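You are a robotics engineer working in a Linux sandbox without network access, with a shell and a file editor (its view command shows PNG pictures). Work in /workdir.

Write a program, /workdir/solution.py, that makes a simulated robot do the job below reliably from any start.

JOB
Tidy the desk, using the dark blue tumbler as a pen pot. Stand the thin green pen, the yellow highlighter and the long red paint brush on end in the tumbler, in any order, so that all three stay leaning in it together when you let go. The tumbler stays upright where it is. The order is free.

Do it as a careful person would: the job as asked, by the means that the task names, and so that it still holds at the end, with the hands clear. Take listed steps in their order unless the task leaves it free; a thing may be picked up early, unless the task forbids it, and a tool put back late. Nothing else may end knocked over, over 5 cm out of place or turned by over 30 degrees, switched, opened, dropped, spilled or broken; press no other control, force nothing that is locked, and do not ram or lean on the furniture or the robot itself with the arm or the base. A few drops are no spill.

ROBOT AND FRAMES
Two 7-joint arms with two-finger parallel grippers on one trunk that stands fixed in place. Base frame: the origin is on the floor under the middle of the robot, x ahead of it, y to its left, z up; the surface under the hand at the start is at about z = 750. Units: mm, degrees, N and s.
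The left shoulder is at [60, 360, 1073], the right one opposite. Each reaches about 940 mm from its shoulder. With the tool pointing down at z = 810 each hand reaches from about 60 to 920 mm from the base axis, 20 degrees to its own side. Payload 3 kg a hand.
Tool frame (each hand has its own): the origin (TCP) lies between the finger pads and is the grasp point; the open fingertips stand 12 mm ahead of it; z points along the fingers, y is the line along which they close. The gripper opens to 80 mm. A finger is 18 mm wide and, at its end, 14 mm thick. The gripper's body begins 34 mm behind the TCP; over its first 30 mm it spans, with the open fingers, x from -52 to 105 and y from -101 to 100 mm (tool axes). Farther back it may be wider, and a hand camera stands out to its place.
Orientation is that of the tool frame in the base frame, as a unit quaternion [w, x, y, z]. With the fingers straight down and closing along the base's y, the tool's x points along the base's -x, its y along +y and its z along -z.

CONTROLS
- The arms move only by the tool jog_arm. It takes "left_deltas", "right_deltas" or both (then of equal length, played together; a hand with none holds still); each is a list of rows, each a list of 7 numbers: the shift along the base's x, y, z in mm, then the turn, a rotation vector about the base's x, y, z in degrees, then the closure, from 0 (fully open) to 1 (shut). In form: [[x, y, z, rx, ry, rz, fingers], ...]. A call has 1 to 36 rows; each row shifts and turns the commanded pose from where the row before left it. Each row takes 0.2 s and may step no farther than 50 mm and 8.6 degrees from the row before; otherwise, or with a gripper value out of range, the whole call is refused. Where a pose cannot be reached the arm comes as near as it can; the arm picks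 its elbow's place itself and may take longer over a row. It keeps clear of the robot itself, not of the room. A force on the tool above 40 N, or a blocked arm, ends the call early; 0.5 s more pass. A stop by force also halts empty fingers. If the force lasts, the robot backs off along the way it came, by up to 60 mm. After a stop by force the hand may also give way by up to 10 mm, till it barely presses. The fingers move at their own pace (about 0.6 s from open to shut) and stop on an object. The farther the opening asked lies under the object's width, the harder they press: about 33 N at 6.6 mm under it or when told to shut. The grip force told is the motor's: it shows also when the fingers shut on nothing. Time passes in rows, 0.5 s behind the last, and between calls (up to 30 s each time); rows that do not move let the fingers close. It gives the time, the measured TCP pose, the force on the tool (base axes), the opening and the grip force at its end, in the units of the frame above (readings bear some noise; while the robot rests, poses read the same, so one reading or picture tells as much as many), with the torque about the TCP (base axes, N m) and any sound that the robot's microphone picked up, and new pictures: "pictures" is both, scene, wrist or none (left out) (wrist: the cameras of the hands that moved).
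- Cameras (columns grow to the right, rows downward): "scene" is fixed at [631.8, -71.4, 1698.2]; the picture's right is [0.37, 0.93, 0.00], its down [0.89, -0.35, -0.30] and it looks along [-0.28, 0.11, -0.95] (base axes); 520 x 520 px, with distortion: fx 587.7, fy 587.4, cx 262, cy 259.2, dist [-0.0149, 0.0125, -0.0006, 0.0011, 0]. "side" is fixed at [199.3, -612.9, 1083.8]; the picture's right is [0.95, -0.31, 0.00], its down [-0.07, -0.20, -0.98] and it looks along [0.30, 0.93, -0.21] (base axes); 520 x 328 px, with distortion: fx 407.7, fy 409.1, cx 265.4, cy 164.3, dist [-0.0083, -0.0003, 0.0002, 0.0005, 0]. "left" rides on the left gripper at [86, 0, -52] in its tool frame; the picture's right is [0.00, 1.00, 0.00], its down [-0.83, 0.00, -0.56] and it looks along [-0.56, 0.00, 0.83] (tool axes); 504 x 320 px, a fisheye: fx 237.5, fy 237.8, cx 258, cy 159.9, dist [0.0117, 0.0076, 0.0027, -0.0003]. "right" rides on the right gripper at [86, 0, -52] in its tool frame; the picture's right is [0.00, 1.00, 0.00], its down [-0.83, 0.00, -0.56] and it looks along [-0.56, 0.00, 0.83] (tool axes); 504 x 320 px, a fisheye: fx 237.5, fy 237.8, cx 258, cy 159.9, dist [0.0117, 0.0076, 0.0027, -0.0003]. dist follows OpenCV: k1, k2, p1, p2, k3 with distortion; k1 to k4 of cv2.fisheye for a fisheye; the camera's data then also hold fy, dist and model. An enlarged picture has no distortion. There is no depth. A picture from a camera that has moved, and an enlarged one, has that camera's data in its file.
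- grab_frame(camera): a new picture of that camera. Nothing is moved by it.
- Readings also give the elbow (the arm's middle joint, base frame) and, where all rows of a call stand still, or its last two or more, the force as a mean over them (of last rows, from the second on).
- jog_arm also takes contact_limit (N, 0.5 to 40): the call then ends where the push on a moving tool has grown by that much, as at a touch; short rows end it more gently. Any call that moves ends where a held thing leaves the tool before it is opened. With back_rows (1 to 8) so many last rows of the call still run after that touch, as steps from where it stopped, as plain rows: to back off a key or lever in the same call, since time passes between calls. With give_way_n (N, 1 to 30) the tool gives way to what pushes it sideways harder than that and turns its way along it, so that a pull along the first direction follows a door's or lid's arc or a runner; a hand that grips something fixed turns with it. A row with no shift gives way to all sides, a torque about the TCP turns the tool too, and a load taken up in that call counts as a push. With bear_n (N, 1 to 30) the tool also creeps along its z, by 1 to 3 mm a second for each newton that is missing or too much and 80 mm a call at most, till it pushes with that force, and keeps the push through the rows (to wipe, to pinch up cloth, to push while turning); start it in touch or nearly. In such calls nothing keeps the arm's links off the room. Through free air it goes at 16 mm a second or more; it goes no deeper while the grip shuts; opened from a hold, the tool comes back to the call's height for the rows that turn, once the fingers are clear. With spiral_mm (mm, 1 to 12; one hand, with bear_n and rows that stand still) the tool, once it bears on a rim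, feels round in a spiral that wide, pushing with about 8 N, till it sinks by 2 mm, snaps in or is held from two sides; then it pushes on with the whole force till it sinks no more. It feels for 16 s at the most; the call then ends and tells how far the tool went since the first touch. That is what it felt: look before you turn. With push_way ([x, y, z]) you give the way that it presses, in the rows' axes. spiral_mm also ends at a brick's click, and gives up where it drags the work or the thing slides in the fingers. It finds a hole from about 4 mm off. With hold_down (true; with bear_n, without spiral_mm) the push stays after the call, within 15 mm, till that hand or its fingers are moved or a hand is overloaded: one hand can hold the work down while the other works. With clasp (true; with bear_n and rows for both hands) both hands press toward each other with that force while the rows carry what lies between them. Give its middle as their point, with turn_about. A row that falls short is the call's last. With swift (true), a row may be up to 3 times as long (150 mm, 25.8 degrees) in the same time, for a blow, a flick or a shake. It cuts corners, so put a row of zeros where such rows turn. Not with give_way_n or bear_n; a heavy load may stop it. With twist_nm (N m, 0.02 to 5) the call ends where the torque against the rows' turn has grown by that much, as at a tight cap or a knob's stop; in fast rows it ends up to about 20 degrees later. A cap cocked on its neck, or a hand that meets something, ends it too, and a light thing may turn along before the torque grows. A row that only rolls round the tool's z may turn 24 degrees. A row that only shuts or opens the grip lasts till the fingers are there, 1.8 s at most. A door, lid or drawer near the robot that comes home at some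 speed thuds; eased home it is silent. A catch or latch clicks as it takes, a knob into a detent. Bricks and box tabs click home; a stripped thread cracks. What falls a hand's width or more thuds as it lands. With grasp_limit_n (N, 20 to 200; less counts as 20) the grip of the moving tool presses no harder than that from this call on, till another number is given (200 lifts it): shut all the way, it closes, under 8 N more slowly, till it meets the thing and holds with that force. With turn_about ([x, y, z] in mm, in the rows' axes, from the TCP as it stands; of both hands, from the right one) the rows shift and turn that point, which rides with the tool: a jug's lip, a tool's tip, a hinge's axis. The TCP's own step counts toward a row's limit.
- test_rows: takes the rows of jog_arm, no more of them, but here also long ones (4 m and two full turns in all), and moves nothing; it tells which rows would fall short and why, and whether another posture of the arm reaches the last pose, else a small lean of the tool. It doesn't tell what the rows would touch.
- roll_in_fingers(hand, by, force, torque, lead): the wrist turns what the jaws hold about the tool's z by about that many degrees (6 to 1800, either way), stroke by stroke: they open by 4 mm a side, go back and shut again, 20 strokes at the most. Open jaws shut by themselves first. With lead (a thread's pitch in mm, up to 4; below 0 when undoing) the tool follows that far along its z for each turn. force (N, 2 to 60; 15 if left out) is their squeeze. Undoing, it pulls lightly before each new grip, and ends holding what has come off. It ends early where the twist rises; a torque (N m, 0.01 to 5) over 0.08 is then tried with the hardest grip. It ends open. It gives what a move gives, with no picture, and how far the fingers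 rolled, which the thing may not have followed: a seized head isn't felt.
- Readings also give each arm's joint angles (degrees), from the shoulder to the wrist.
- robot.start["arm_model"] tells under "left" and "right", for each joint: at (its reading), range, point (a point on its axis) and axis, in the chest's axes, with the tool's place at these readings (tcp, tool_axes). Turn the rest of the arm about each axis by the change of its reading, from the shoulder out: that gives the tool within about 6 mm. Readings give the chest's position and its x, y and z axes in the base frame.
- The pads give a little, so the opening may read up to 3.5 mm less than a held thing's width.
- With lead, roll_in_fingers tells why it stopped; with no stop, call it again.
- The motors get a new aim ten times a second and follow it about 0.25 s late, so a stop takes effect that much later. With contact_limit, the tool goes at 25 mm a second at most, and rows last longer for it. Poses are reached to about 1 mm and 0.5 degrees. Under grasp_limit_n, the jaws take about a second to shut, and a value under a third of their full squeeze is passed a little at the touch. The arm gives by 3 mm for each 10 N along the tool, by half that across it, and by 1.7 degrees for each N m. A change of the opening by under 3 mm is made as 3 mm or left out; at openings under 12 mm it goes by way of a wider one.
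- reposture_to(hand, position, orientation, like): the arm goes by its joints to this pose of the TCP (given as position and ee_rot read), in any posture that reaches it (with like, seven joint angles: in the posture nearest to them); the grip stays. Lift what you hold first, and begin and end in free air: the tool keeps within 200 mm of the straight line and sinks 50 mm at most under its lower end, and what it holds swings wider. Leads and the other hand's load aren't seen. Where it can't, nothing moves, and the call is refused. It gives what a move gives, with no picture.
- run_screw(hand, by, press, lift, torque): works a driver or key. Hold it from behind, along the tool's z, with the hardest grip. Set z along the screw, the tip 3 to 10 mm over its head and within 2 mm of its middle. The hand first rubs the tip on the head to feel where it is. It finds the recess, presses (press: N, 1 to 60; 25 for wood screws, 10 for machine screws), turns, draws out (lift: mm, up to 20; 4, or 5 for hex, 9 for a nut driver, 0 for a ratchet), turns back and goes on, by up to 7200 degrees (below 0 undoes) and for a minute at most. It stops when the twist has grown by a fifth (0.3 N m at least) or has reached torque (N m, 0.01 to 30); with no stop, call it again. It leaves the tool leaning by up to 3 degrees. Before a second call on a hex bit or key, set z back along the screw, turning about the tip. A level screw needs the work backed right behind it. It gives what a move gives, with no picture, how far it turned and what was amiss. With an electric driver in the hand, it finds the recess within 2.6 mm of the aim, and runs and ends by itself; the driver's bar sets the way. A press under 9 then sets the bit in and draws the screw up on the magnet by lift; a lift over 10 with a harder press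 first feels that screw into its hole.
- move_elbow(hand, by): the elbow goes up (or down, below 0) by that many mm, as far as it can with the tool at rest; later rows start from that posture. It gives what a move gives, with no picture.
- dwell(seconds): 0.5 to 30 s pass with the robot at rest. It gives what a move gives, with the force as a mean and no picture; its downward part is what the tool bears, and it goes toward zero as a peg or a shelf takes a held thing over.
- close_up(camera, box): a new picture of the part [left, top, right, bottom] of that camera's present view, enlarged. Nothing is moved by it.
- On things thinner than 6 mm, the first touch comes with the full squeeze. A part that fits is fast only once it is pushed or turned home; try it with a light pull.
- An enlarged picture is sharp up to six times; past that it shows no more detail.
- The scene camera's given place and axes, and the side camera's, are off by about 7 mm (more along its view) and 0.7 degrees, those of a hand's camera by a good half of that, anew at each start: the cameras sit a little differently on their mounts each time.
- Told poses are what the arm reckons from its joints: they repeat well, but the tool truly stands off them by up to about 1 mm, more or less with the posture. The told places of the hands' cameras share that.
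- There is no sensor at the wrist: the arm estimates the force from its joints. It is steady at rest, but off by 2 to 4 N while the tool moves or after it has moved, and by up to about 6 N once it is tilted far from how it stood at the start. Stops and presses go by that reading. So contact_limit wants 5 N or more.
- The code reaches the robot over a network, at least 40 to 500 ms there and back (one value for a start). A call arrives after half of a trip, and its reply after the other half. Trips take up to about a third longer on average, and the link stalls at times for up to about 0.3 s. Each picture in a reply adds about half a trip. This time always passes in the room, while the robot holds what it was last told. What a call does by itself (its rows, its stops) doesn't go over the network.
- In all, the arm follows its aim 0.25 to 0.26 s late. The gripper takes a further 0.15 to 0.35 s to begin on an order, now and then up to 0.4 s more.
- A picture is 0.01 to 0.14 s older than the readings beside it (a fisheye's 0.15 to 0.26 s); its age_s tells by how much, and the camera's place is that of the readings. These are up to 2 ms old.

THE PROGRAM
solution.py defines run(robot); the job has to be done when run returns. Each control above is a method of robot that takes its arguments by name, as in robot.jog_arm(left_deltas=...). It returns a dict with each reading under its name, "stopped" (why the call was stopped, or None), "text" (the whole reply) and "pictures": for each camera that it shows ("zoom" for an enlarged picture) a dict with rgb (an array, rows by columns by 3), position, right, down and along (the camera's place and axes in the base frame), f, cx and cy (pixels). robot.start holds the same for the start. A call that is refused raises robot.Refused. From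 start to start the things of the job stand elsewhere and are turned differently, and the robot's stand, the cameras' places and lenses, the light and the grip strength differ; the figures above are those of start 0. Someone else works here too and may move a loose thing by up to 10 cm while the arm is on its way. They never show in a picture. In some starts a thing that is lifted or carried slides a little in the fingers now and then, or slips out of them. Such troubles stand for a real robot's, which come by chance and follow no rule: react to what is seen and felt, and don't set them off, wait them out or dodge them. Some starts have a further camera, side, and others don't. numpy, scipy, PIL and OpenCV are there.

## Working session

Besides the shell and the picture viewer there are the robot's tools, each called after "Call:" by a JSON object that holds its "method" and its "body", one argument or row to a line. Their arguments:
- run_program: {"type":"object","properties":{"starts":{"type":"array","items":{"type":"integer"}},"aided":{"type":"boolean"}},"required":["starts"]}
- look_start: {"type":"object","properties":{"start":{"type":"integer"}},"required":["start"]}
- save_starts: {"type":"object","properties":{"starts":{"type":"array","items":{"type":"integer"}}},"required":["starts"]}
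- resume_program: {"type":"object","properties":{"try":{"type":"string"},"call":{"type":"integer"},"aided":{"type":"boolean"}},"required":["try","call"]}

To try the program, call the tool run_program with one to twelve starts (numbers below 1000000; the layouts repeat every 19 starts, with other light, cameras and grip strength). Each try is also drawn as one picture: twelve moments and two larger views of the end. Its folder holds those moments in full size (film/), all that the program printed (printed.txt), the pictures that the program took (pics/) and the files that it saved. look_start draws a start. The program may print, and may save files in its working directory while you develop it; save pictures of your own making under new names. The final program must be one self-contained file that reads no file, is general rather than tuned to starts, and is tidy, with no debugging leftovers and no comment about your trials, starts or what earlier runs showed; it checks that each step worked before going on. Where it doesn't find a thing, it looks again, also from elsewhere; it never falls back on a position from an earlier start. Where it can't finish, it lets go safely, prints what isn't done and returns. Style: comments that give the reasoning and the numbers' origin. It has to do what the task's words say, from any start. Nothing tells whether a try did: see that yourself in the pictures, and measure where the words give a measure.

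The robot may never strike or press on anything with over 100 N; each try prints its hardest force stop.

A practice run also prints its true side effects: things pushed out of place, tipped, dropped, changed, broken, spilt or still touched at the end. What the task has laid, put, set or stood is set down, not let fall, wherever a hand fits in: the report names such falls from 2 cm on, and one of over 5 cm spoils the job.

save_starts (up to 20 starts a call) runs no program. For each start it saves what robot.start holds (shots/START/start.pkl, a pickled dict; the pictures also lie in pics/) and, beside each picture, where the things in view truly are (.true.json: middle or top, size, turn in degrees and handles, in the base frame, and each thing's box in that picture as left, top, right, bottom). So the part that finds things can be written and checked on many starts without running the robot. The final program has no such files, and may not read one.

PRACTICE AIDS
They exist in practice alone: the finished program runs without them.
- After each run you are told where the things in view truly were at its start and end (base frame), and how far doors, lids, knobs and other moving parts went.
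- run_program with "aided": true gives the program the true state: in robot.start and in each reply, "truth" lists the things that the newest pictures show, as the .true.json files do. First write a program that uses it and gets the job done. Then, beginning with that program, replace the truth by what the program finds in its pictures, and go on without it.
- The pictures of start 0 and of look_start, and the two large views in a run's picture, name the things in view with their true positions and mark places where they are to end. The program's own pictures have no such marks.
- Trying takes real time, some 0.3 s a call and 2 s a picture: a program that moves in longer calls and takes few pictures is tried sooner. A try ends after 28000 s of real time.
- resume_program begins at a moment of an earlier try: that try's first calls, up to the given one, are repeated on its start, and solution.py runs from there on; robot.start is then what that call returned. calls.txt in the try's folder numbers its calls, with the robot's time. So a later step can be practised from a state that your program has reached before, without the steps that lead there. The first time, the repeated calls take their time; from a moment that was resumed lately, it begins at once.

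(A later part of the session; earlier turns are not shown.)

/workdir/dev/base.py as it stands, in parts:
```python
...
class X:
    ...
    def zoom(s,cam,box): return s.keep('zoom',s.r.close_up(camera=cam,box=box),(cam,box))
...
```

Call:
{"method": "run_program", "body": {
  "starts": [5703,7600,7601,7602,7603,7604,7605,7606,7607,7608]
}}

```text
start 5703: the program ran to its end; ended at 516 s after 390 calls; force stops 0; side effects: none; picture: runs/025_start5703/film.png
truly, at the start (base frame, mm): pen middle [374.0, -125.0, 755.0], turned 88.0 degrees; travel tumbler middle [471.0, 17.0, 808.0], turned 76.0 degrees; highlighter middle [351.0, 70.0, 758.0], turned -162.0 degrees; paint brush middle [372.0, 130.0, 756.0], turned 0.0 degrees; lower boom arm middle [650.0, -206.0, 1029.0], turned to -0.0 degrees (shut -25.0, open 20.0); upper boom arm middle [648.0, 82.0, 1251.0], turned to -0.0 degrees (shut -20.0, open 45.0); microphone middle [650.0, 497.0, 1174.0], turned to -0.0 degrees (shut -35.0, open 35.0); boom swivel middle [650.0, -215.0, 806.0], turned to -0.0 degrees (shut -20.0, open 75.0); knotted sock middle [649.0, -211.0, 780.0]; computer mouse middle [465.0, 412.0, 773.0], turned -82.0 degrees; leather wallet middle [663.0, 114.0, 757.0]; knotted sock middle [563.0, -227.0, 696.0]
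truly, at the end (base frame, mm): pen middle [466.0, 27.0, 817.0], turned -14.0 degrees; travel tumbler middle [471.0, 17.0, 808.0], turned 76.0 degrees; highlighter middle [477.0, 7.0, 814.0], turned -61.0 degrees; paint brush middle [468.0, 6.0, 844.0], turned -56.0 degrees; lower boom arm middle [650.0, -206.0, 1029.0], turned to -0.0 degrees (shut -25.0, open 20.0); microphone middle [650.0, 497.0, 1174.0], turned to -0.0 degrees (shut -35.0, open 35.0); mouse wheel middle [495.0, 416.0, 784.0], turned to 0.0 degrees (shut 0.0, open 360.0); computer mouse middle [465.0, 412.0, 773.0], turned -82.0 degrees; black keyboard mute key middle [450.0, 572.0, 774.0], slid to -0.0 (shut 0.0, open 4.0); black keyboard number pad enter key middle [469.0, 572.0, 774.0], slid to -0.0 (shut 0.0, open 4.0); boom swivel middle [650.0, -215.0, 806.0], turned to -0.0 degrees (shut -20.0, open 75.0); black keyboard calc key middle [488.0, 573.0, 774.0], slid to -0.0 (shut 0.0, open 4.0); black keyboard number pad dot key middle [449.0, 591.0, 774.0], slid to -0.0 (shut 0.0, open 4.0); black keyboard plus key middle [507.0, 573.0, 774.0], slid to -0.0 (shut 0.0, open 4.0); black keyboard number pad three key middle [468.0, 591.0, 774.0], slid to -0.0 (shut 0.0, open 4.0); black keyboard number pad minus key middle [526.0, 574.0, 774.0], slid to -0.0 (shut 0.0, open 4.0)
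truly, parts that move: lower boom arm turns from -25 (shut) to 20 (open) degrees: -0 at the start, -0 to -0 on the way, -0 at the end; upper boom arm turns from -20 (shut) to 45 (open) degrees: -0 at the start, -0 to -0 on the way, -0 at the end; microphone turns from -35 (shut) to 35 (open) degrees: -0 at the start, -0 to -0 on the way, -0 at the end; boom swivel turns from -20 (shut) to 75 (open) degrees: -0 at the start, -0 to -0 on the way, -0 at the end; black keyboard mute key slides from 0 (shut) to 4 (open) mm: -0 at the start, -0 to -0 on the way, -0 at the end; black keyboard number pad enter key slides from 0 (shut) to 4 (open) mm: -0 at the start, -0 to -0 on the way, -0 at the end; black keyboard calc key slides from 0 (shut) to 4 (open) mm: -0 at the start, -0 to -0 on the way, -0 at the end; black keyboard number pad dot key slides from 0 (shut) to 4 (open) mm: -0 at the start, -0 to -0 on the way, -0 at the end
Fetching the highlighter: stopped in row 4 (left hand): the held thing left the tool; the commanded pose is now the measured one
Fetching the highlighter: stopped in row 4 (left hand): the held thing left the tool; the commanded pose is now the measured one
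Fetching the paint brush: stopped in row 4 (left hand): the held thing left the tool; the commanded pose is now the measured one
Done: all three stand in the tumbler.

start 7600: the program ran to its end; ended at 303 s after 242 calls; force stops 0; side effects: none; picture: runs/025_start7600/film.png
truly, at the start (base frame, mm): pen middle [409.0, -28.0, 755.0], turned -72.0 degrees; travel tumbler middle [638.0, 39.0, 808.0], turned -101.0 degrees; highlighter middle [455.0, 135.0, 758.0], turned -7.0 degrees; paint brush middle [422.0, 180.0, 756.0], turned 0.0 degrees; lower boom arm middle [700.0, -156.0, 1029.0], turned to -0.0 degrees (shut -25.0, open 20.0); upper boom arm middle [698.0, 132.0, 1251.0], turned to -0.0 degrees (shut -20.0, open 45.0); microphone middle [700.0, 547.0, 1174.0], turned to -0.0 degrees (shut -35.0, open 35.0); mouse wheel middle [545.0, 466.0, 784.0], turned to 0.0 degrees (shut 0.0, open 360.0); computer mouse middle [515.0, 462.0, 773.0], turned -82.0 degrees; boom swivel middle [700.0, -165.0, 806.0], turned to -0.0 degrees (shut -20.0, open 75.0)
truly, at the end (base frame, mm): pen middle [637.0, 52.0, 818.0], turned -27.0 degrees; travel tumbler middle [638.0, 38.0, 808.0], turned -101.0 degrees; highlighter middle [640.0, 30.0, 814.0], turned -65.0 degrees; paint brush middle [652.0, 55.0, 841.0], turned 91.0 degrees; lower boom arm middle [700.0, -156.0, 1029.0], turned to -0.0 degrees (shut -25.0, open 20.0); mouse wheel middle [545.0, 466.0, 784.0], turned to 0.0 degrees (shut 0.0, open 360.0); computer mouse middle [515.0, 462.0, 773.0], turned -82.0 degrees; microphone middle [700.0, 547.0, 1174.0], turned to -0.0 degrees (shut -35.0, open 35.0); boom swivel middle [700.0, -165.0, 806.0], turned to -0.0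 degrees (shut -20.0, open 75.0); upper boom arm middle [698.0, 132.0, 1251.0], turned to -0.0 degrees (shut -20.0, open 45.0); knotted sock middle [699.0, -161.0, 780.0]; knotted sock middle [613.0, -177.0, 696.0]
truly, parts that move: lower boom arm turns from -25 (shut) to 20 (open) degrees: -0 at the start, -0 to -0 on the way, -0 at the end; upper boom arm turns from -20 (shut) to 45 (open) degrees: -0 at the start, -0 to -0 on the way, -0 at the end; microphone turns from -35 (shut) to 35 (open) degrees: -0 at the start, -0 to -0 on the way, -0 at the end; mouse wheel turns from 0 (shut) to 360 (open) degrees: 0 at the start, 0 to 0 on the way, 0 at the end; boom swivel turns from -20 (shut) to 75 (open) degrees: -0 at the start, -0 to -0 on the way, -0 at the end; black keyboard mute key slides from 0 (shut) to 4 (open) mm: -0 at the start, -0 to -0 on the way, -0 at the end; black keyboard number pad enter key slides from 0 (shut) to 4 (open) mm: -0 at the start, -0 to -0 on the way, -0 at the end; black keyboard calc key slides from 0 (shut) to 4 (open) mm: -0 at the start, -0 to -0 on the way, -0 at the end
Done: all three stand in the tumbler.

start 7601: the program ran to its end; ended at 447 s after 276 calls; force stops 0; side effects: none; picture: runs/025_start7601/film.png
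truly, at the start (base frame, mm): pen middle [459.0, -73.0, 755.0], turned -59.0 degrees; travel tumbler middle [554.0, 163.0, 808.0], turned 71.0 degrees; highlighter middle [350.0, 24.0, 758.0], turned -69.0 degrees; paint brush middle [367.0, 200.0, 756.0], turned 172.0 degrees; lower boom arm middle [650.0, -206.0, 1029.0], turned to -0.0 degrees (shut -25.0, open 20.0); upper boom arm middle [648.0, 82.0, 1251.0], turned to -0.0 degrees (shut -20.0, open 45.0); microphone middle [650.0, 497.0, 1174.0], turned to -0.0 degrees (shut -35.0, open 35.0); boom swivel middle [650.0, -215.0, 806.0], turned to -0.0 degrees (shut -20.0, open 75.0); knotted sock middle [649.0, -211.0, 780.0]; computer mouse middle [465.0, 412.0, 773.0], turned -82.0 degrees; leather wallet middle [663.0, 113.0, 757.0]; knotted sock middle [563.0, -227.0, 696.0]
truly, at the end (base frame, mm): pen middle [548.0, 154.0, 818.0], turned 113.0 degrees; travel tumbler middle [554.0, 163.0, 808.0], turned 71.0 degrees; highlighter middle [560.0, 154.0, 814.0], turned -59.0 degrees; paint brush middle [544.0, 181.0, 841.0], turned 158.0 degrees; lower boom arm middle [650.0, -206.0, 1029.0], turned to -0.0 degrees (shut -25.0, open 20.0); microphone middle [650.0, 497.0, 1174.0], turned to -0.0 degrees (shut -35.0, open 35.0); mouse wheel middle [495.0, 416.0, 784.0], turned to 0.0 degrees (shut 0.0, open 360.0); computer mouse middle [465.0, 412.0, 773.0], turned -82.0 degrees; black keyboard mute key middle [450.0, 572.0, 774.0], slid to -0.0 (shut 0.0, open 4.0); black keyboard number pad enter key middle [469.0, 572.0, 774.0], slid to -0.0 (shut 0.0, open 4.0); boom swivel middle [650.0, -215.0, 806.0], turned to -0.0 degrees (shut -20.0, open 75.0); black keyboard calc key middle [488.0,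 573.0, 774.0], slid to -0.0 (shut 0.0, open 4.0); black keyboard number pad dot key middle [450.0, 591.0, 774.0], slid to -0.0 (shut 0.0, open 4.0); black keyboard plus key middle [507.0, 573.0, 774.0], slid to -0.0 (shut 0.0, open 4.0); black keyboard number pad three key middle [469.0, 591.0, 774.0], slid to -0.0 (shut 0.0, open 4.0); black keyboard number pad minus key middle [526.0, 574.0, 774.0], slid to -0.0 (shut 0.0, open 4.0)
truly, parts that move: lower boom arm turns from -25 (shut) to 20 (open) degrees: -0 at the start, -0 to -0 on the way, -0 at the end; upper boom arm turns from -20 (shut) to 45 (open) degrees: -0 at the start, -0 to -0 on the way, -0 at the end; microphone turns from -35 (shut) to 35 (open) degrees: -0 at the start, -0 to -0 on the way, -0 at the end; boom swivel turns from -20 (shut) to 75 (open) degrees: -0 at the start, -0 to -0 on the way, -0 at the end; black keyboard mute key slides from 0 (shut) to 4 (open) mm: -0 at the start, -0 to -0 on the way, -0 at the end; black keyboard number pad enter key slides from 0 (shut) to 4 (open) mm: -0 at the start, -0 to -0 on the way, -0 at the end; black keyboard calc key slides from 0 (shut) to 4 (open) mm: -0 at the start, -0 to -0 on the way, -0 at the end; black keyboard number pad dot key slides from 0 (shut) to 4 (open) mm: -0 at the start, -0 to -0 on the way, -0 at the end
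Fetching the highlighter: stopped in row 4 (left hand): the held thing left the tool; the commanded pose is now the measured one
Done: all three stand in the tumbler.

start 7602: the program ran to its end; ended at 328 s after 252 calls; force stops 0; side effects: none; picture: runs/025_start7602/film.png
truly, at the start (base frame, mm): pen middle [340.0, 67.0, 755.0], turned 106.0 degrees; travel tumbler middle [512.0, -5.0, 808.0], turned -138.0 degrees; highlighter middle [519.0, 131.0, 758.0], turned -56.0 degrees; paint brush middle [445.0, 253.0, 756.0], turned 9.0 degrees; microphone middle [650.0, 547.0, 1174.0], turned to -0.0 degrees (shut -35.0, open 35.0); lower boom arm middle [650.0, -156.0, 1029.0], turned to -0.0 degrees (shut -25.0, open 20.0); upper boom arm middle [648.0, 132.0, 1251.0], turned to -0.0 degrees (shut -20.0, open 45.0); computer mouse middle [465.0, 462.0, 773.0], turned -82.0 degrees; black keyboard plus key middle [507.0, 623.0, 774.0], slid to -0.0 (shut 0.0, open 4.0); black keyboard number pad minus key middle [526.0, 624.0, 774.0], slid to -0.0 (shut 0.0, open 4.0); black keyboard calc key middle [488.0, 623.0, 774.0], slid to -0.0 (shut 0.0, open 4.0); black keyboard rec key middle [545.0, 624.0, 774.0], slid to -0.0 (shut 0.0, open 4.0); black keyboard number pad enter key middle [469.0, 622.0, 774.0], slid to -0.0 (shut 0.0, open 4.0); boom swivel middle [650.0, -165.0, 806.0], turned to -0.0 degrees (shut -20.0, open 75.0); black keyboard mute key middle [450.0, 622.0, 774.0], slid to -0.0 (shut 0.0, open 4.0); black keyboard number pad nine key middle [507.0, 642.0, 774.0], slid to -0.0 (shut 0.0, open 4.0)
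truly, at the end (base frame, mm): pen middle [511.0, -18.0, 819.0], turned 19.0 degrees; travel tumbler middle [512.0, -5.0, 808.0], turned -138.0 degrees; highlighter middle [514.0, 4.0, 814.0], turned -114.0 degrees; paint brush middle [523.0, -23.0, 841.0], turned -97.0 degrees; lower boom arm middle [650.0, -156.0, 1029.0], turned to -0.0 degrees (shut -25.0, open 20.0); microphone middle [650.0, 547.0, 1174.0], turned to -0.0 degrees (shut -35.0, open 35.0); mouse wheel middle [495.0, 466.0, 784.0], turned to 0.0 degrees (shut 0.0, open 360.0); computer mouse middle [465.0, 462.0, 773.0], turned -82.0 degrees; boom swivel middle [650.0, -165.0, 806.0], turned to -0.0 degrees (shut -20.0, open 75.0); upper boom arm middle [648.0, 132.0, 1251.0], turned to -0.0 degrees (shut -20.0, open 45.0); black keyboard mute key middle [450.0, 622.0, 774.0], slid to -0.0 (shut 0.0, open 4.0); black keyboard number pad enter key middle [469.0, 622.0, 774.0], slid to -0.0 (shut 0.0, open 4.0); black keyboard calc key middle [488.0, 623.0, 774.0], slid to -0.0 (shut 0.0, open 4.0); black keyboard plus key middle [507.0, 623.0, 774.0], slid to -0.0 (shut 0.0, open 4.0); black keyboard number pad dot key middle [450.0, 641.0, 774.0], slid to -0.0 (shut 0.0, open 4.0); knotted sock middle [649.0, -161.0, 780.0]
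truly, parts that move: microphone turns from -35 (shut) to 35 (open) degrees: -0 at the start, -0 to -0 on the way, -0 at the end; lower boom arm turns from -25 (shut) to 20 (open) degrees: -0 at the start, -0 to -0 on the way, -0 at the end; upper boom arm turns from -20 (shut) to 45 (open) degrees: -0 at the start, -0 to -0 on the way, -0 at the end; black keyboard plus key slides from 0 (shut) to 4 (open) mm: -0 at the start, -0 to -0 on the way, -0 at the end; black keyboard number pad minus key slides from 0 (shut) to 4 (open) mm: -0 at the start, -0 to -0 on the way, -0 at the end; black keyboard calc key slides from 0 (shut) to 4 (open) mm: -0 at the start, -0 to -0 on the way, -0 at the end; black keyboard rec key slides from 0 (shut) to 4 (open) mm: -0 at the start, -0 to -0 on the way, -0 at the end; black keyboard number pad enter key slides from 0 (shut) to 4 (open) mm: -0 at the start, -0 to -0 on the way, -0 at the end
Done: all three stand in the tumbler.

start 7603: the program ran to its end; ended at 405 s after 283 calls; force stops 0; side effects: none; picture: runs/025_start7603/film.png
truly, at the start (base frame, mm): pen middle [374.0, -125.0, 755.0], turned 88.0 degrees; travel tumbler middle [471.0, 17.0, 808.0], turned 76.0 degrees; highlighter middle [351.0, 70.0, 758.0], turned -162.0 degrees; paint brush middle [372.0, 130.0, 756.0], turned 0.0 degrees; lower boom arm middle [650.0, -206.0, 1029.0], turned to -0.0 degrees (shut -25.0, open 20.0); upper boom arm middle [648.0, 82.0, 1251.0], turned to -0.0 degrees (shut -20.0, open 45.0); boom swivel middle [650.0, -215.0, 806.0], turned to -0.0 degrees (shut -20.0, open 75.0); knotted sock middle [649.0, -211.0, 780.0]; microphone middle [650.0, 497.0, 1174.0], turned to -0.0 degrees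 (shut -35.0, open 35.0); knotted sock middle [563.0, -227.0, 696.0]; mouse wheel middle [495.0, 416.0, 784.0], turned to 0.0 degrees (shut 0.0, open 360.0); computer mouse middle [465.0, 412.0, 773.0], turned -82.0 degrees; leather wallet middle [663.0, 113.0, 757.0]
truly, at the end (base frame, mm): pen middle [474.0, 25.0, 818.0], turned -167.0 degrees; travel tumbler middle [471.0, 17.0, 808.0], turned 76.0 degrees; highlighter middle [480.0, 7.0, 815.0], turned -53.0 degrees; paint brush middle [474.0, 18.0, 844.0], turned 30.0 degrees; lower boom arm middle [650.0, -206.0, 1029.0], turned to -0.0 degrees (shut -25.0, open 20.0); microphone middle [650.0, 497.0, 1174.0], turned to -0.0 degrees (shut -35.0, open 35.0); mouse wheel middle [495.0, 416.0, 784.0], turned to 0.0 degrees (shut 0.0, open 360.0); computer mouse middle [465.0, 412.0, 773.0], turned -82.0 degrees; black keyboard mute key middle [450.0, 572.0, 774.0], slid to -0.0 (shut 0.0, open 4.0); black keyboard number pad enter key middle [469.0, 572.0, 774.0], slid to -0.0 (shut 0.0, open 4.0); black keyboard calc key middle [488.0, 573.0, 774.0], slid to -0.0 (shut 0.0, open 4.0); boom swivel middle [650.0, -215.0, 806.0], turned to -0.0 degrees (shut -20.0, open 75.0); black keyboard number pad dot key middle [450.0, 591.0, 774.0], slid to -0.0 (shut 0.0, open 4.0); black keyboard plus key middle [507.0, 573.0, 774.0], slid to -0.0 (shut 0.0, open 4.0); black keyboard number pad three key middle [469.0, 591.0, 774.0], slid to -0.0 (shut 0.0, open 4.0); black keyboard number pad minus key middle [526.0, 574.0, 774.0], slid to -0.0 (shut 0.0, open 4.0)
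truly, parts that move: lower boom arm turns from -25 (shut) to 20 (open) degrees: -0 at the start, -0 to -0 on the way, -0 at the end; upper boom arm turns from -20 (shut) to 45 (open) degrees: -0 at the start, -0 to -0 on the way, -0 at the end; boom swivel turns from -20 (shut) to 75 (open) degrees: -0 at the start, -0 to -0 on the way, -0 at the end; microphone turns from -35 (shut) to 35 (open) degrees: -0 at the start, -0 to -0 on the way, -0 at the end; mouse wheel turns from 0 (shut) to 360 (open) degrees: 0 at the start, 0 to 0 on the way, 0 at the end; black keyboard mute key slides from 0 (shut) to 4 (open) mm: -0 at the start, -0 to -0 on the way, -0 at the end; black keyboard number pad enter key slides from 0 (shut) to 4 (open) mm: -0 at the start, -0 to -0 on the way, -0 at the end; black keyboard calc key slides from 0 (shut) to 4 (open) mm: -0 at the start, -0 to -0 on the way, -0 at the end
Done: all three stand in the tumbler.

start 7604: the program ran to its end; ended at 425 s after 310 calls; force stops 0; side effects: none; picture: runs/025_start7604/film.png
truly, at the start (base frame, mm): pen middle [352.0, -6.0, 755.0], turned -121.0 degrees; travel tumbler middle [523.0, 51.0, 808.0], turned 140.0 degrees; highlighter middle [537.0, -72.0, 758.0], turned 145.0 degrees; paint brush middle [372.0, 130.0, 756.0], turned 0.0 degrees; microphone middle [650.0, 497.0, 1174.0], turned to -0.0 degrees (shut -35.0, open 35.0); lower boom arm middle [650.0, -206.0, 1029.0], turned to -0.0 degrees (shut -25.0, open 20.0); upper boom arm middle [648.0, 82.0, 1251.0], turned to -0.0 degrees (shut -20.0, open 45.0); mouse wheel middle [495.0, 416.0, 784.0], turned to 0.0 degrees (shut 0.0, open 360.0); computer mouse middle [465.0, 412.0, 773.0],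 turned -82.0 degrees; boom swivel middle [650.0, -215.0, 806.0], turned to -0.0 degrees (shut -20.0, open 75.0); knotted sock middle [649.0, -211.0, 780.0]; black keyboard rec key middle [545.0, 574.0, 774.0], slid to -0.0 (shut 0.0, open 4.0); black keyboard number pad minus key middle [526.0, 574.0, 774.0], slid to -0.0 (shut 0.0, open 4.0); black keyboard plus key middle [507.0, 573.0, 774.0], slid to -0.0 (shut 0.0, open 4.0); black keyboard calc key middle [488.0, 573.0, 774.0], slid to -0.0 (shut 0.0, open 4.0); black keyboard number pad enter key middle [469.0, 572.0, 774.0], slid to -0.0 (shut 0.0, open 4.0)
truly, at the end (base frame, mm): pen middle [510.0, 56.0, 818.0], turned -84.0 degrees; travel tumbler middle [523.0, 51.0, 808.0], turned 140.0 degrees; highlighter middle [519.0, 63.0, 814.0], turned 69.0 degrees; paint brush middle [542.0, 66.0, 844.0], turned 54.0 degrees; lower boom arm middle [650.0, -206.0, 1029.0], turned to -0.0 degrees (shut -25.0, open 20.0); microphone middle [650.0, 497.0, 1174.0], turned to -0.0 degrees (shut -35.0, open 35.0); mouse wheel middle [495.0, 416.0, 784.0], turned to 0.0 degrees (shut 0.0, open 360.0); computer mouse middle [465.0, 412.0, 773.0], turned -82.0 degrees; black keyboard mute key middle [450.0, 572.0, 774.0], slid to -0.0 (shut 0.0, open 4.0); black keyboard number pad enter key middle [469.0, 572.0, 774.0], slid to -0.0 (shut 0.0, open 4.0); boom swivel middle [650.0, -215.0, 806.0], turned to -0.0 degrees (shut -20.0, open 75.0); black keyboard calc key middle [488.0, 573.0, 774.0], slid to -0.0 (shut 0.0, open 4.0); black keyboard number pad dot key middle [450.0, 591.0, 774.0], slid to -0.0 (shut 0.0, open 4.0); black keyboard plus key middle [507.0, 573.0, 774.0], slid to -0.0 (shut 0.0, open 4.0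); black keyboard number pad three key middle [469.0, 591.0, 774.0], slid to -0.0 (shut 0.0, open 4.0); black keyboard number pad minus key middle [526.0, 574.0, 774.0], slid to -0.0 (shut 0.0, open 4.0)
truly, parts that move: microphone turns from -35 (shut) to 35 (open) degrees: -0 at the start, -0 to -0 on the way, -0 at the end; lower boom arm turns from -25 (shut) to 20 (open) degrees: -0 at the start, -0 to -0 on the way, -0 at the end; upper boom arm turns from -20 (shut) to 45 (open) degrees: -0 at the start, -0 to -0 on the way, -0 at the end; mouse wheel turns from 0 (shut) to 360 (open) degrees: 0 at the start, 0 to 0 on the way, 0 at the end; boom swivel turns from -20 (shut) to 75 (open) degrees: -0 at the start, -0 to -0 on the way, -0 at the end; black keyboard rec key slides from 0 (shut) to 4 (open) mm: -0 at the start, -0 to -0 on the way, -0 at the end; black keyboard number pad minus key slides from 0 (shut) to 4 (open) mm: -0 at the start, -0 to -0 on the way, -0 at the end; black keyboard plus key slides from 0 (shut) to 4 (open) mm: -0 at the start, -0 to -0 on the way, -0 at the end
Done: all three stand in the tumbler.

start 7605: the program ran to its end; ended at 410 s after 287 calls; force stops 0; side effects: none; picture: runs/025_start7605/film.png
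truly, at the start (base frame, mm): pen middle [385.0, 187.0, 755.0], turned 6.0 degrees; travel tumbler middle [529.0, 173.0, 808.0], turned 89.0 degrees; highlighter middle [583.0, -25.0, 758.0], turned -157.0 degrees; paint brush middle [441.0, 74.0, 756.0], turned -4.0 degrees; lower boom arm middle [650.0, -206.0, 1029.0], turned to -0.0 degrees (shut -25.0, open 20.0); microphone middle [650.0, 497.0, 1174.0], turned to -0.0 degrees (shut -35.0, open 35.0); upper boom arm middle [648.0, 82.0, 1251.0], turned to -0.0 degrees (shut -20.0, open 45.0); boom swivel middle [650.0, -215.0, 806.0], turned to -0.0 degrees (shut -20.0, open 75.0); knotted sock middle [649.0, -211.0, 780.0]; computer mouse middle [465.0, 412.0, 773.0], turned -82.0 degrees; black keyboard number pad minus key middle [526.0, 574.0, 774.0], slid to -0.0 (shut 0.0, open 4.0); black keyboard rec key middle [545.0, 574.0, 774.0], slid to -0.0 (shut 0.0, open 4.0); black keyboard plus key middle [507.0, 573.0, 774.0], slid to -0.0 (shut 0.0, open 4.0); black keyboard calc key middle [488.0, 573.0, 774.0], slid to -0.0 (shut 0.0, open 4.0); black keyboard number pad enter key middle [469.0, 572.0, 774.0], slid to -0.0 (shut 0.0, open 4.0); black keyboard mute key middle [450.0, 572.0, 774.0], slid to -0.0 (shut 0.0, open 4.0)
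truly, at the end (base frame, mm): pen middle [528.0, 187.0, 818.0], turned -28.0 degrees; travel tumbler middle [529.0, 173.0, 808.0], turned 89.0 degrees; highlighter middle [535.0, 164.0, 814.0], turned -69.0 degrees; paint brush middle [524.0, 151.0, 841.0], turned -69.0 degrees; lower boom arm middle [650.0, -206.0, 1029.0], turned to -0.0 degrees (shut -25.0, open 20.0); microphone middle [650.0, 497.0, 1174.0], turned to -0.0 degrees (shut -35.0, open 35.0); mouse wheel middle [495.0, 416.0, 784.0], turned to 0.0 degrees (shut 0.0, open 360.0); computer mouse middle [465.0, 412.0, 773.0], turned -82.0 degrees; black keyboard mute key middle [450.0, 572.0, 774.0], slid to -0.0 (shut 0.0, open 4.0); black keyboard number pad enter key middle [469.0, 572.0, 774.0], slid to -0.0 (shut 0.0, open 4.0); boom swivel middle [650.0, -215.0, 806.0], turned to -0.0 degrees (shut -20.0, open 75.0); black keyboard calc key middle [488.0, 573.0, 774.0], slid to -0.0 (shut 0.0, open 4.0); black keyboard number pad dot key middle [450.0, 591.0, 774.0], slid to -0.0 (shut 0.0, open 4.0); black keyboard plus key middle [507.0, 573.0, 774.0], slid to -0.0 (shut 0.0, open 4.0); black keyboard number pad three key middle [469.0, 591.0, 774.0], slid to -0.0 (shut 0.0, open 4.0); black keyboard number pad minus key middle [526.0, 574.0, 774.0], slid to -0.0 (shut 0.0, open 4.0)
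truly, parts that move: lower boom arm turns from -25 (shut) to 20 (open) degrees: -0 at the start, -0 to -0 on the way, -0 at the end; microphone turns from -35 (shut) to 35 (open) degrees: -0 at the start, -0 to -0 on the way, -0 at the end; upper boom arm turns from -20 (shut) to 45 (open) degrees: -0 at the start, -0 to -0 on the way, -0 at the end; boom swivel turns from -20 (shut) to 75 (open) degrees: -0 at the start, -0 to -0 on the way, -0 at the end; black keyboard number pad minus key slides from 0 (shut) to 4 (open) mm: -0 at the start, -0 to -0 on the way, -0 at the end; black keyboard rec key slides from 0 (shut) to 4 (open) mm: -0 at the start, -0 to -0 on the way, -0 at the end; black keyboard plus key slides from 0 (shut) to 4 (open) mm: -0 at the start, -0 to -0 on the way, -0 at the end; black keyboard calc key slides from 0 (shut) to 4 (open) mm: -0 at the start, -0 to -0 on the way, -0 at the end
Done: all three stand in the tumbler.

start 7606: the program ran to its end; ended at 433 s after 264 calls; force stops 0; side effects: none; picture: runs/025_start7606/film.png
truly, at the start (base frame, mm): pen middle [343.0, -95.0, 755.0], turned 90.0 degrees; travel tumbler middle [423.0, 30.0, 808.0], turned 27.0 degrees; highlighter middle [559.0, -38.0, 758.0], turned -53.0 degrees; paint brush middle [434.0, 155.0, 756.0], turned -172.0 degrees; upper boom arm middle [648.0, 32.0, 1251.0], turned to -0.0 degrees (shut -20.0, open 45.0); lower boom arm middle [650.0, -256.0, 1029.0], turned to -0.0 degrees (shut -25.0, open 20.0); microphone middle [650.0, 447.0, 1174.0], turned to -0.0 degrees (shut -35.0, open 35.0); computer mouse middle [465.0, 362.0, 773.0], turned -82.0 degrees; boom swivel middle [650.0, -265.0, 806.0], turned to -0.0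 degrees (shut -20.0, open 75.0); leather wallet middle [663.0, 64.0, 757.0]; knotted sock middle [649.0, -261.0, 780.0]
truly, at the end (base frame, mm): pen middle [431.0, 26.0, 818.0], turned -155.0 degrees; travel tumbler middle [423.0, 30.0, 808.0], turned 27.0 degrees; highlighter middle [431.0, 39.0, 814.0], turned 54.0 degrees; paint brush middle [407.0, 17.0, 840.0], turned -107.0 degrees; lower boom arm middle [650.0, -256.0, 1029.0], turned to -0.0 degrees (shut -25.0, open 20.0); microphone middle [650.0, 447.0, 1174.0], turned to -0.0 degrees (shut -35.0, open 35.0); mouse wheel middle [495.0, 366.0, 784.0], turned to 0.0 degrees (shut 0.0, open 360.0); computer mouse middle [465.0, 362.0, 773.0], turned -82.0 degrees; black keyboard mute key middle [450.0, 522.0, 774.0], slid to -0.0 (shut 0.0, open 4.0); black keyboard number pad enter key middle [469.0, 522.0, 774.0], slid to -0.0 (shut 0.0, open 4.0); black keyboard calc key middle [488.0, 523.0, 774.0], slid to -0.0 (shut 0.0, open 4.0); black keyboard number pad dot key middle [449.0, 541.0, 774.0], slid to -0.0 (shut 0.0, open 4.0); black keyboard number pad three key middle [468.0, 541.0, 774.0], slid to -0.0 (shut 0.0, open 4.0); black keyboard plus key middle [507.0, 523.0, 774.0], slid to -0.0 (shut 0.0, open 4.0); black keyboard number pad six key middle [487.0, 542.0, 774.0], slid to -0.0 (shut 0.0, open 4.0); black keyboard number pad minus key middle [526.0, 524.0, 774.0], slid to -0.0 (shut 0.0, open 4.0)
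truly, parts that move: upper boom arm turns from -20 (shut) to 45 (open) degrees: -0 at the start, -0 to -0 on the way, -0 at the end; lower boom arm turns from -25 (shut) to 20 (open) degrees: -0 at the start, -0 to -0 on the way, -0 at the end; microphone turns from -35 (shut) to 35 (open) degrees: -0 at the start, -0 to -0 on the way, -0 at the end; boom swivel turns from -20 (shut) to 75 (open) degrees: -0 at the start, -0 to -0 on the way, -0 at the end; black keyboard mute key slides from 0 (shut) to 4 (open) mm: -0 at the start, -0 to -0 on the way, -0 at the end; black keyboard number pad enter key slides from 0 (shut) to 4 (open) mm: -0 at the start, -0 to -0 on the way, -0 at the end; black keyboard calc key slides from 0 (shut) to 4 (open) mm: -0 at the start, -0 to -0 on the way, -0 at the end; black keyboard number pad dot key slides from 0 (shut) to 4 (open) mm: -0 at the start, -0 to -0 on the way, -0 at the end
Done: all three stand in the tumbler.

start 7607: the program ran to its end; ended at 586 s after 360 calls; force stops 0; side effects: none; picture: runs/025_start7607/film.png
truly, at the start (base frame, mm): pen middle [492.0, 89.0, 755.0], turned -9.0 degrees; travel tumbler middle [547.0, 234.0, 808.0], turned -85.0 degrees; highlighter middle [491.0, -68.0, 758.0], turned 4.0 degrees; paint brush middle [372.0, 180.0, 756.0], turned 0.0 degrees; microphone middle [650.0, 547.0, 1174.0], turned to -0.0 degrees (shut -35.0, open 35.0); lower boom arm middle [650.0, -156.0, 1029.0], turned to -0.0 degrees (shut -25.0, open 20.0); upper boom arm middle [648.0, 132.0, 1251.0], turned to -0.0 degrees (shut -20.0, open 45.0); boom swivel middle [650.0, -165.0, 806.0], turned to -0.0 degrees (shut -20.0, open 75.0); knotted sock middle [649.0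, -161.0, 780.0]; computer mouse middle [465.0, 462.0, 773.0], turned -82.0 degrees; knotted sock middle [563.0, -177.0, 696.0]
truly, at the end (base frame, mm): pen middle [545.0, 236.0, 822.0], turned 111.0 degrees; travel tumbler middle [547.0, 234.0, 808.0], turned -85.0 degrees; highlighter middle [551.0, 223.0, 814.0], turned -61.0 degrees; paint brush middle [568.0, 223.0, 842.0], turned -64.0 degrees; lower boom arm middle [650.0, -156.0, 1029.0], turned to -0.0 degrees (shut -25.0, open 20.0); microphone middle [650.0, 547.0, 1174.0], turned to -0.0 degrees (shut -35.0, open 35.0); mouse wheel middle [495.0, 466.0, 784.0], turned to 0.0 degrees (shut 0.0, open 360.0); computer mouse middle [465.0, 462.0, 773.0], turned -82.0 degrees; boom swivel middle [650.0, -165.0, 806.0], turned to -0.0 degrees (shut -20.0, open 75.0); upper boom arm middle [648.0, 132.0, 1251.0], turned to -0.0 degrees (shut -20.0, open 45.0); black keyboard mute key middle [450.0, 622.0, 774.0], slid to -0.0 (shut 0.0, open 4.0); black keyboard number pad enter key middle [469.0, 622.0, 774.0], slid to -0.0 (shut 0.0, open 4.0); black keyboard calc key middle [488.0, 623.0, 774.0], slid to -0.0 (shut 0.0, open 4.0); black keyboard plus key middle [507.0, 623.0, 774.0], slid to -0.0 (shut 0.0, open 4.0); black keyboard number pad dot key middle [450.0, 641.0, 774.0], slid to -0.0 (shut 0.0, open 4.0); black keyboard number pad three key middle [469.0, 641.0, 774.0], slid to -0.0 (shut 0.0, open 4.0)
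truly, parts that move: microphone turns from -35 (shut) to 35 (open) degrees: -0 at the start, -0 to -0 on the way, -0 at the end; lower boom arm turns from -25 (shut) to 20 (open) degrees: -0 at the start, -0 to -0 on the way, -0 at the end; upper boom arm turns from -20 (shut) to 45 (open) degrees: -0 at the start, -0 to -0 on the way, -0 at the end; boom swivel turns from -20 (shut) to 75 (open) degrees: -0 at the start, -0 to -0 on the way, -0 at the end; black keyboard mute key slides from 0 (shut) to 4 (open) mm: -0 at the start, -0 to -0 on the way, -0 at the end; black keyboard number pad enter key slides from 0 (shut) to 4 (open) mm: -0 at the start, -0 to -0 on the way, -0 at the end; black keyboard calc key slides from 0 (shut) to 4 (open) mm: -0 at the start, -0 to -0 on the way, -0 at the end; black keyboard plus key slides from 0 (shut) to 4 (open) mm: -0 at the start, -0 to -0 on the way, -0 at the end
Fetching the highlighter: the highlighter is not where it was seen
Fetching the highlighter: stopped in row 4 (left hand): the held thing left the tool; the commanded pose is now the measured one
Fetching the pen: stopped in row 4 (left hand): the held thing left the tool; the commanded pose is now the measured one
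Done: all three stand in the tumbler.

start 7608: the program ran to its end; ended at 354 s after 309 calls; force stops 0; side effects: none; picture: runs/025_start7608/film.png
truly, at the start (base frame, mm): pen middle [404.0, -22.0, 755.0], turned 114.0 degrees; travel tumbler middle [656.0, -53.0, 808.0], turned -112.0 degrees; highlighter middle [530.0, -97.0, 758.0], turned 124.0 degrees; paint brush middle [422.0, 80.0, 756.0], turned 0.0 degrees; lower boom arm middle [700.0, -256.0, 1029.0], turned to -0.0 degrees (shut -25.0, open 20.0); microphone middle [700.0, 447.0, 1174.0], turned to -0.0 degrees (shut -35.0, open 35.0); boom swivel middle [700.0, -265.0, 806.0], turned to -0.0 degrees (shut -20.0, open 75.0); upper boom arm middle [698.0, 32.0, 1251.0], turned to -0.0 degrees (shut -20.0, open 45.0); knotted sock middle [699.0, -261.0, 780.0]; computer mouse middle [515.0, 362.0, 773.0], turned -82.0 degrees; knotted sock middle [613.0, -277.0, 696.0]; leather wallet middle [713.0, 63.0, 757.0]; black keyboard calc key middle [538.0, 523.0, 774.0], slid to -0.0 (shut 0.0, open 4.0); black keyboard plus key middle [557.0, 523.0, 774.0], slid to -0.0 (shut 0.0, open 4.0); black keyboard number pad enter key middle [519.0, 522.0, 774.0], slid to -0.0 (shut 0.0, open 4.0); black keyboard number pad minus key middle [576.0, 524.0, 774.0], slid to -0.0 (shut 0.0, open 4.0)
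truly, at the end (base frame, mm): pen middle [654.0, -55.0, 821.0], turned -140.0 degrees; travel tumbler middle [656.0, -53.0, 808.0], turned -112.0 degrees; highlighter middle [659.0, -47.0, 813.0], turned 66.0 degrees; paint brush middle [654.0, -75.0, 841.0], turned -136.0 degrees; lower boom arm middle [700.0, -256.0, 1029.0], turned to -0.0 degrees (shut -25.0, open 20.0); microphone middle [700.0, 447.0, 1174.0], turned to -0.0 degrees (shut -35.0, open 35.0); computer mouse middle [515.0, 362.0, 773.0], turned -82.0 degrees; black keyboard mute key middle [500.0, 522.0, 774.0], slid to -0.0 (shut 0.0, open 4.0); black keyboard number pad enter key middle [519.0, 522.0, 774.0], slid to -0.0 (shut 0.0, open 4.0); black keyboard number pad dot key middle [500.0, 541.0, 774.0], slid to -0.0 (shut 0.0, open 4.0); black keyboard calc key middle [538.0, 523.0, 774.0], slid to -0.0 (shut 0.0, open 4.0); black keyboard number pad three key middle [519.0, 541.0, 774.0], slid to -0.0 (shut 0.0, open 4.0); black keyboard number pad zero key middle [499.0, 560.0, 774.0], slid to -0.0 (shut 0.0, open 4.0); black keyboard plus key middle [557.0, 523.0, 774.0], slid to -0.0 (shut 0.0, open 4.0); black keyboard number pad six key middle [538.0, 542.0, 774.0], slid to -0.0 (shut 0.0, open 4.0); black keyboard number pad two key middle [518.0, 560.0, 774.0], slid to -0.0 (shut 0.0, open 4.0)
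truly, parts that move: lower boom arm turns from -25 (shut) to 20 (open) degrees: -0 at the start, -0 to -0 on the way, -0 at the end; microphone turns from -35 (shut) to 35 (open) degrees: -0 at the start, -0 to -0 on the way, -0 at the end; boom swivel turns from -20 (shut) to 75 (open) degrees: -0 at the start, -0 to -0 on the way, -0 at the end; upper boom arm turns from -20 (shut) to 45 (open) degrees: -0 at the start, -0 to -0 on the way, -0 at the end; black keyboard calc key slides from 0 (shut) to 4 (open) mm: -0 at the start, -0 to -0 on the way, -0 at the end; black keyboard plus key slides from 0 (shut) to 4 (open) mm: -0 at the start, -0 to -0 on the way, -0 at the end; black keyboard number pad enter key slides from 0 (shut) to 4 (open) mm: -0 at the start, -0 to -0 on the way, -0 at the end; black keyboard number pad minus key slides from 0 (shut) to 4 (open) mm: -0 at the start, -0 to -0 on the way, -0 at the end
Fetching the pen: the pen is not where it was seen
Done: all three stand in the tumbler.
```

```bash
cd /workdir; cat > dev/ends.py <<'EOF'
import sys,glob,os,cv2,numpy as np
tiles=[]
for d in sorted(glob.glob(f'/workdir/runs/{sys.argv[1]}_*')):
    z=sorted(glob.glob(d+'/pics/*zoom.png'),key=lambda f:int(os.path.basename(f).split('_')[0]))[-2:]
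    ims=[cv2.resize(cv2.imread(f)[::-1,::-1][60:500,102:402],(200,293)) for f in z]
    t=np.hstack(ims).copy(); t=np.uint8(255*(t/255)**0.75); cv2.putText(t,d.split('start')[1],(4,20),0,0.7,(0,255,255),2); tiles.append(t)
while len(tiles)%4: tiles.append(tiles[0]*0)
cv2.imwrite('/workdir/m.png',np.vstack([np.hstack(tiles[k:k+4]) for k in range(0,len(tiles),4)]))
EOF
python3 dev/ends.py 025
```

```text
(no output)
```

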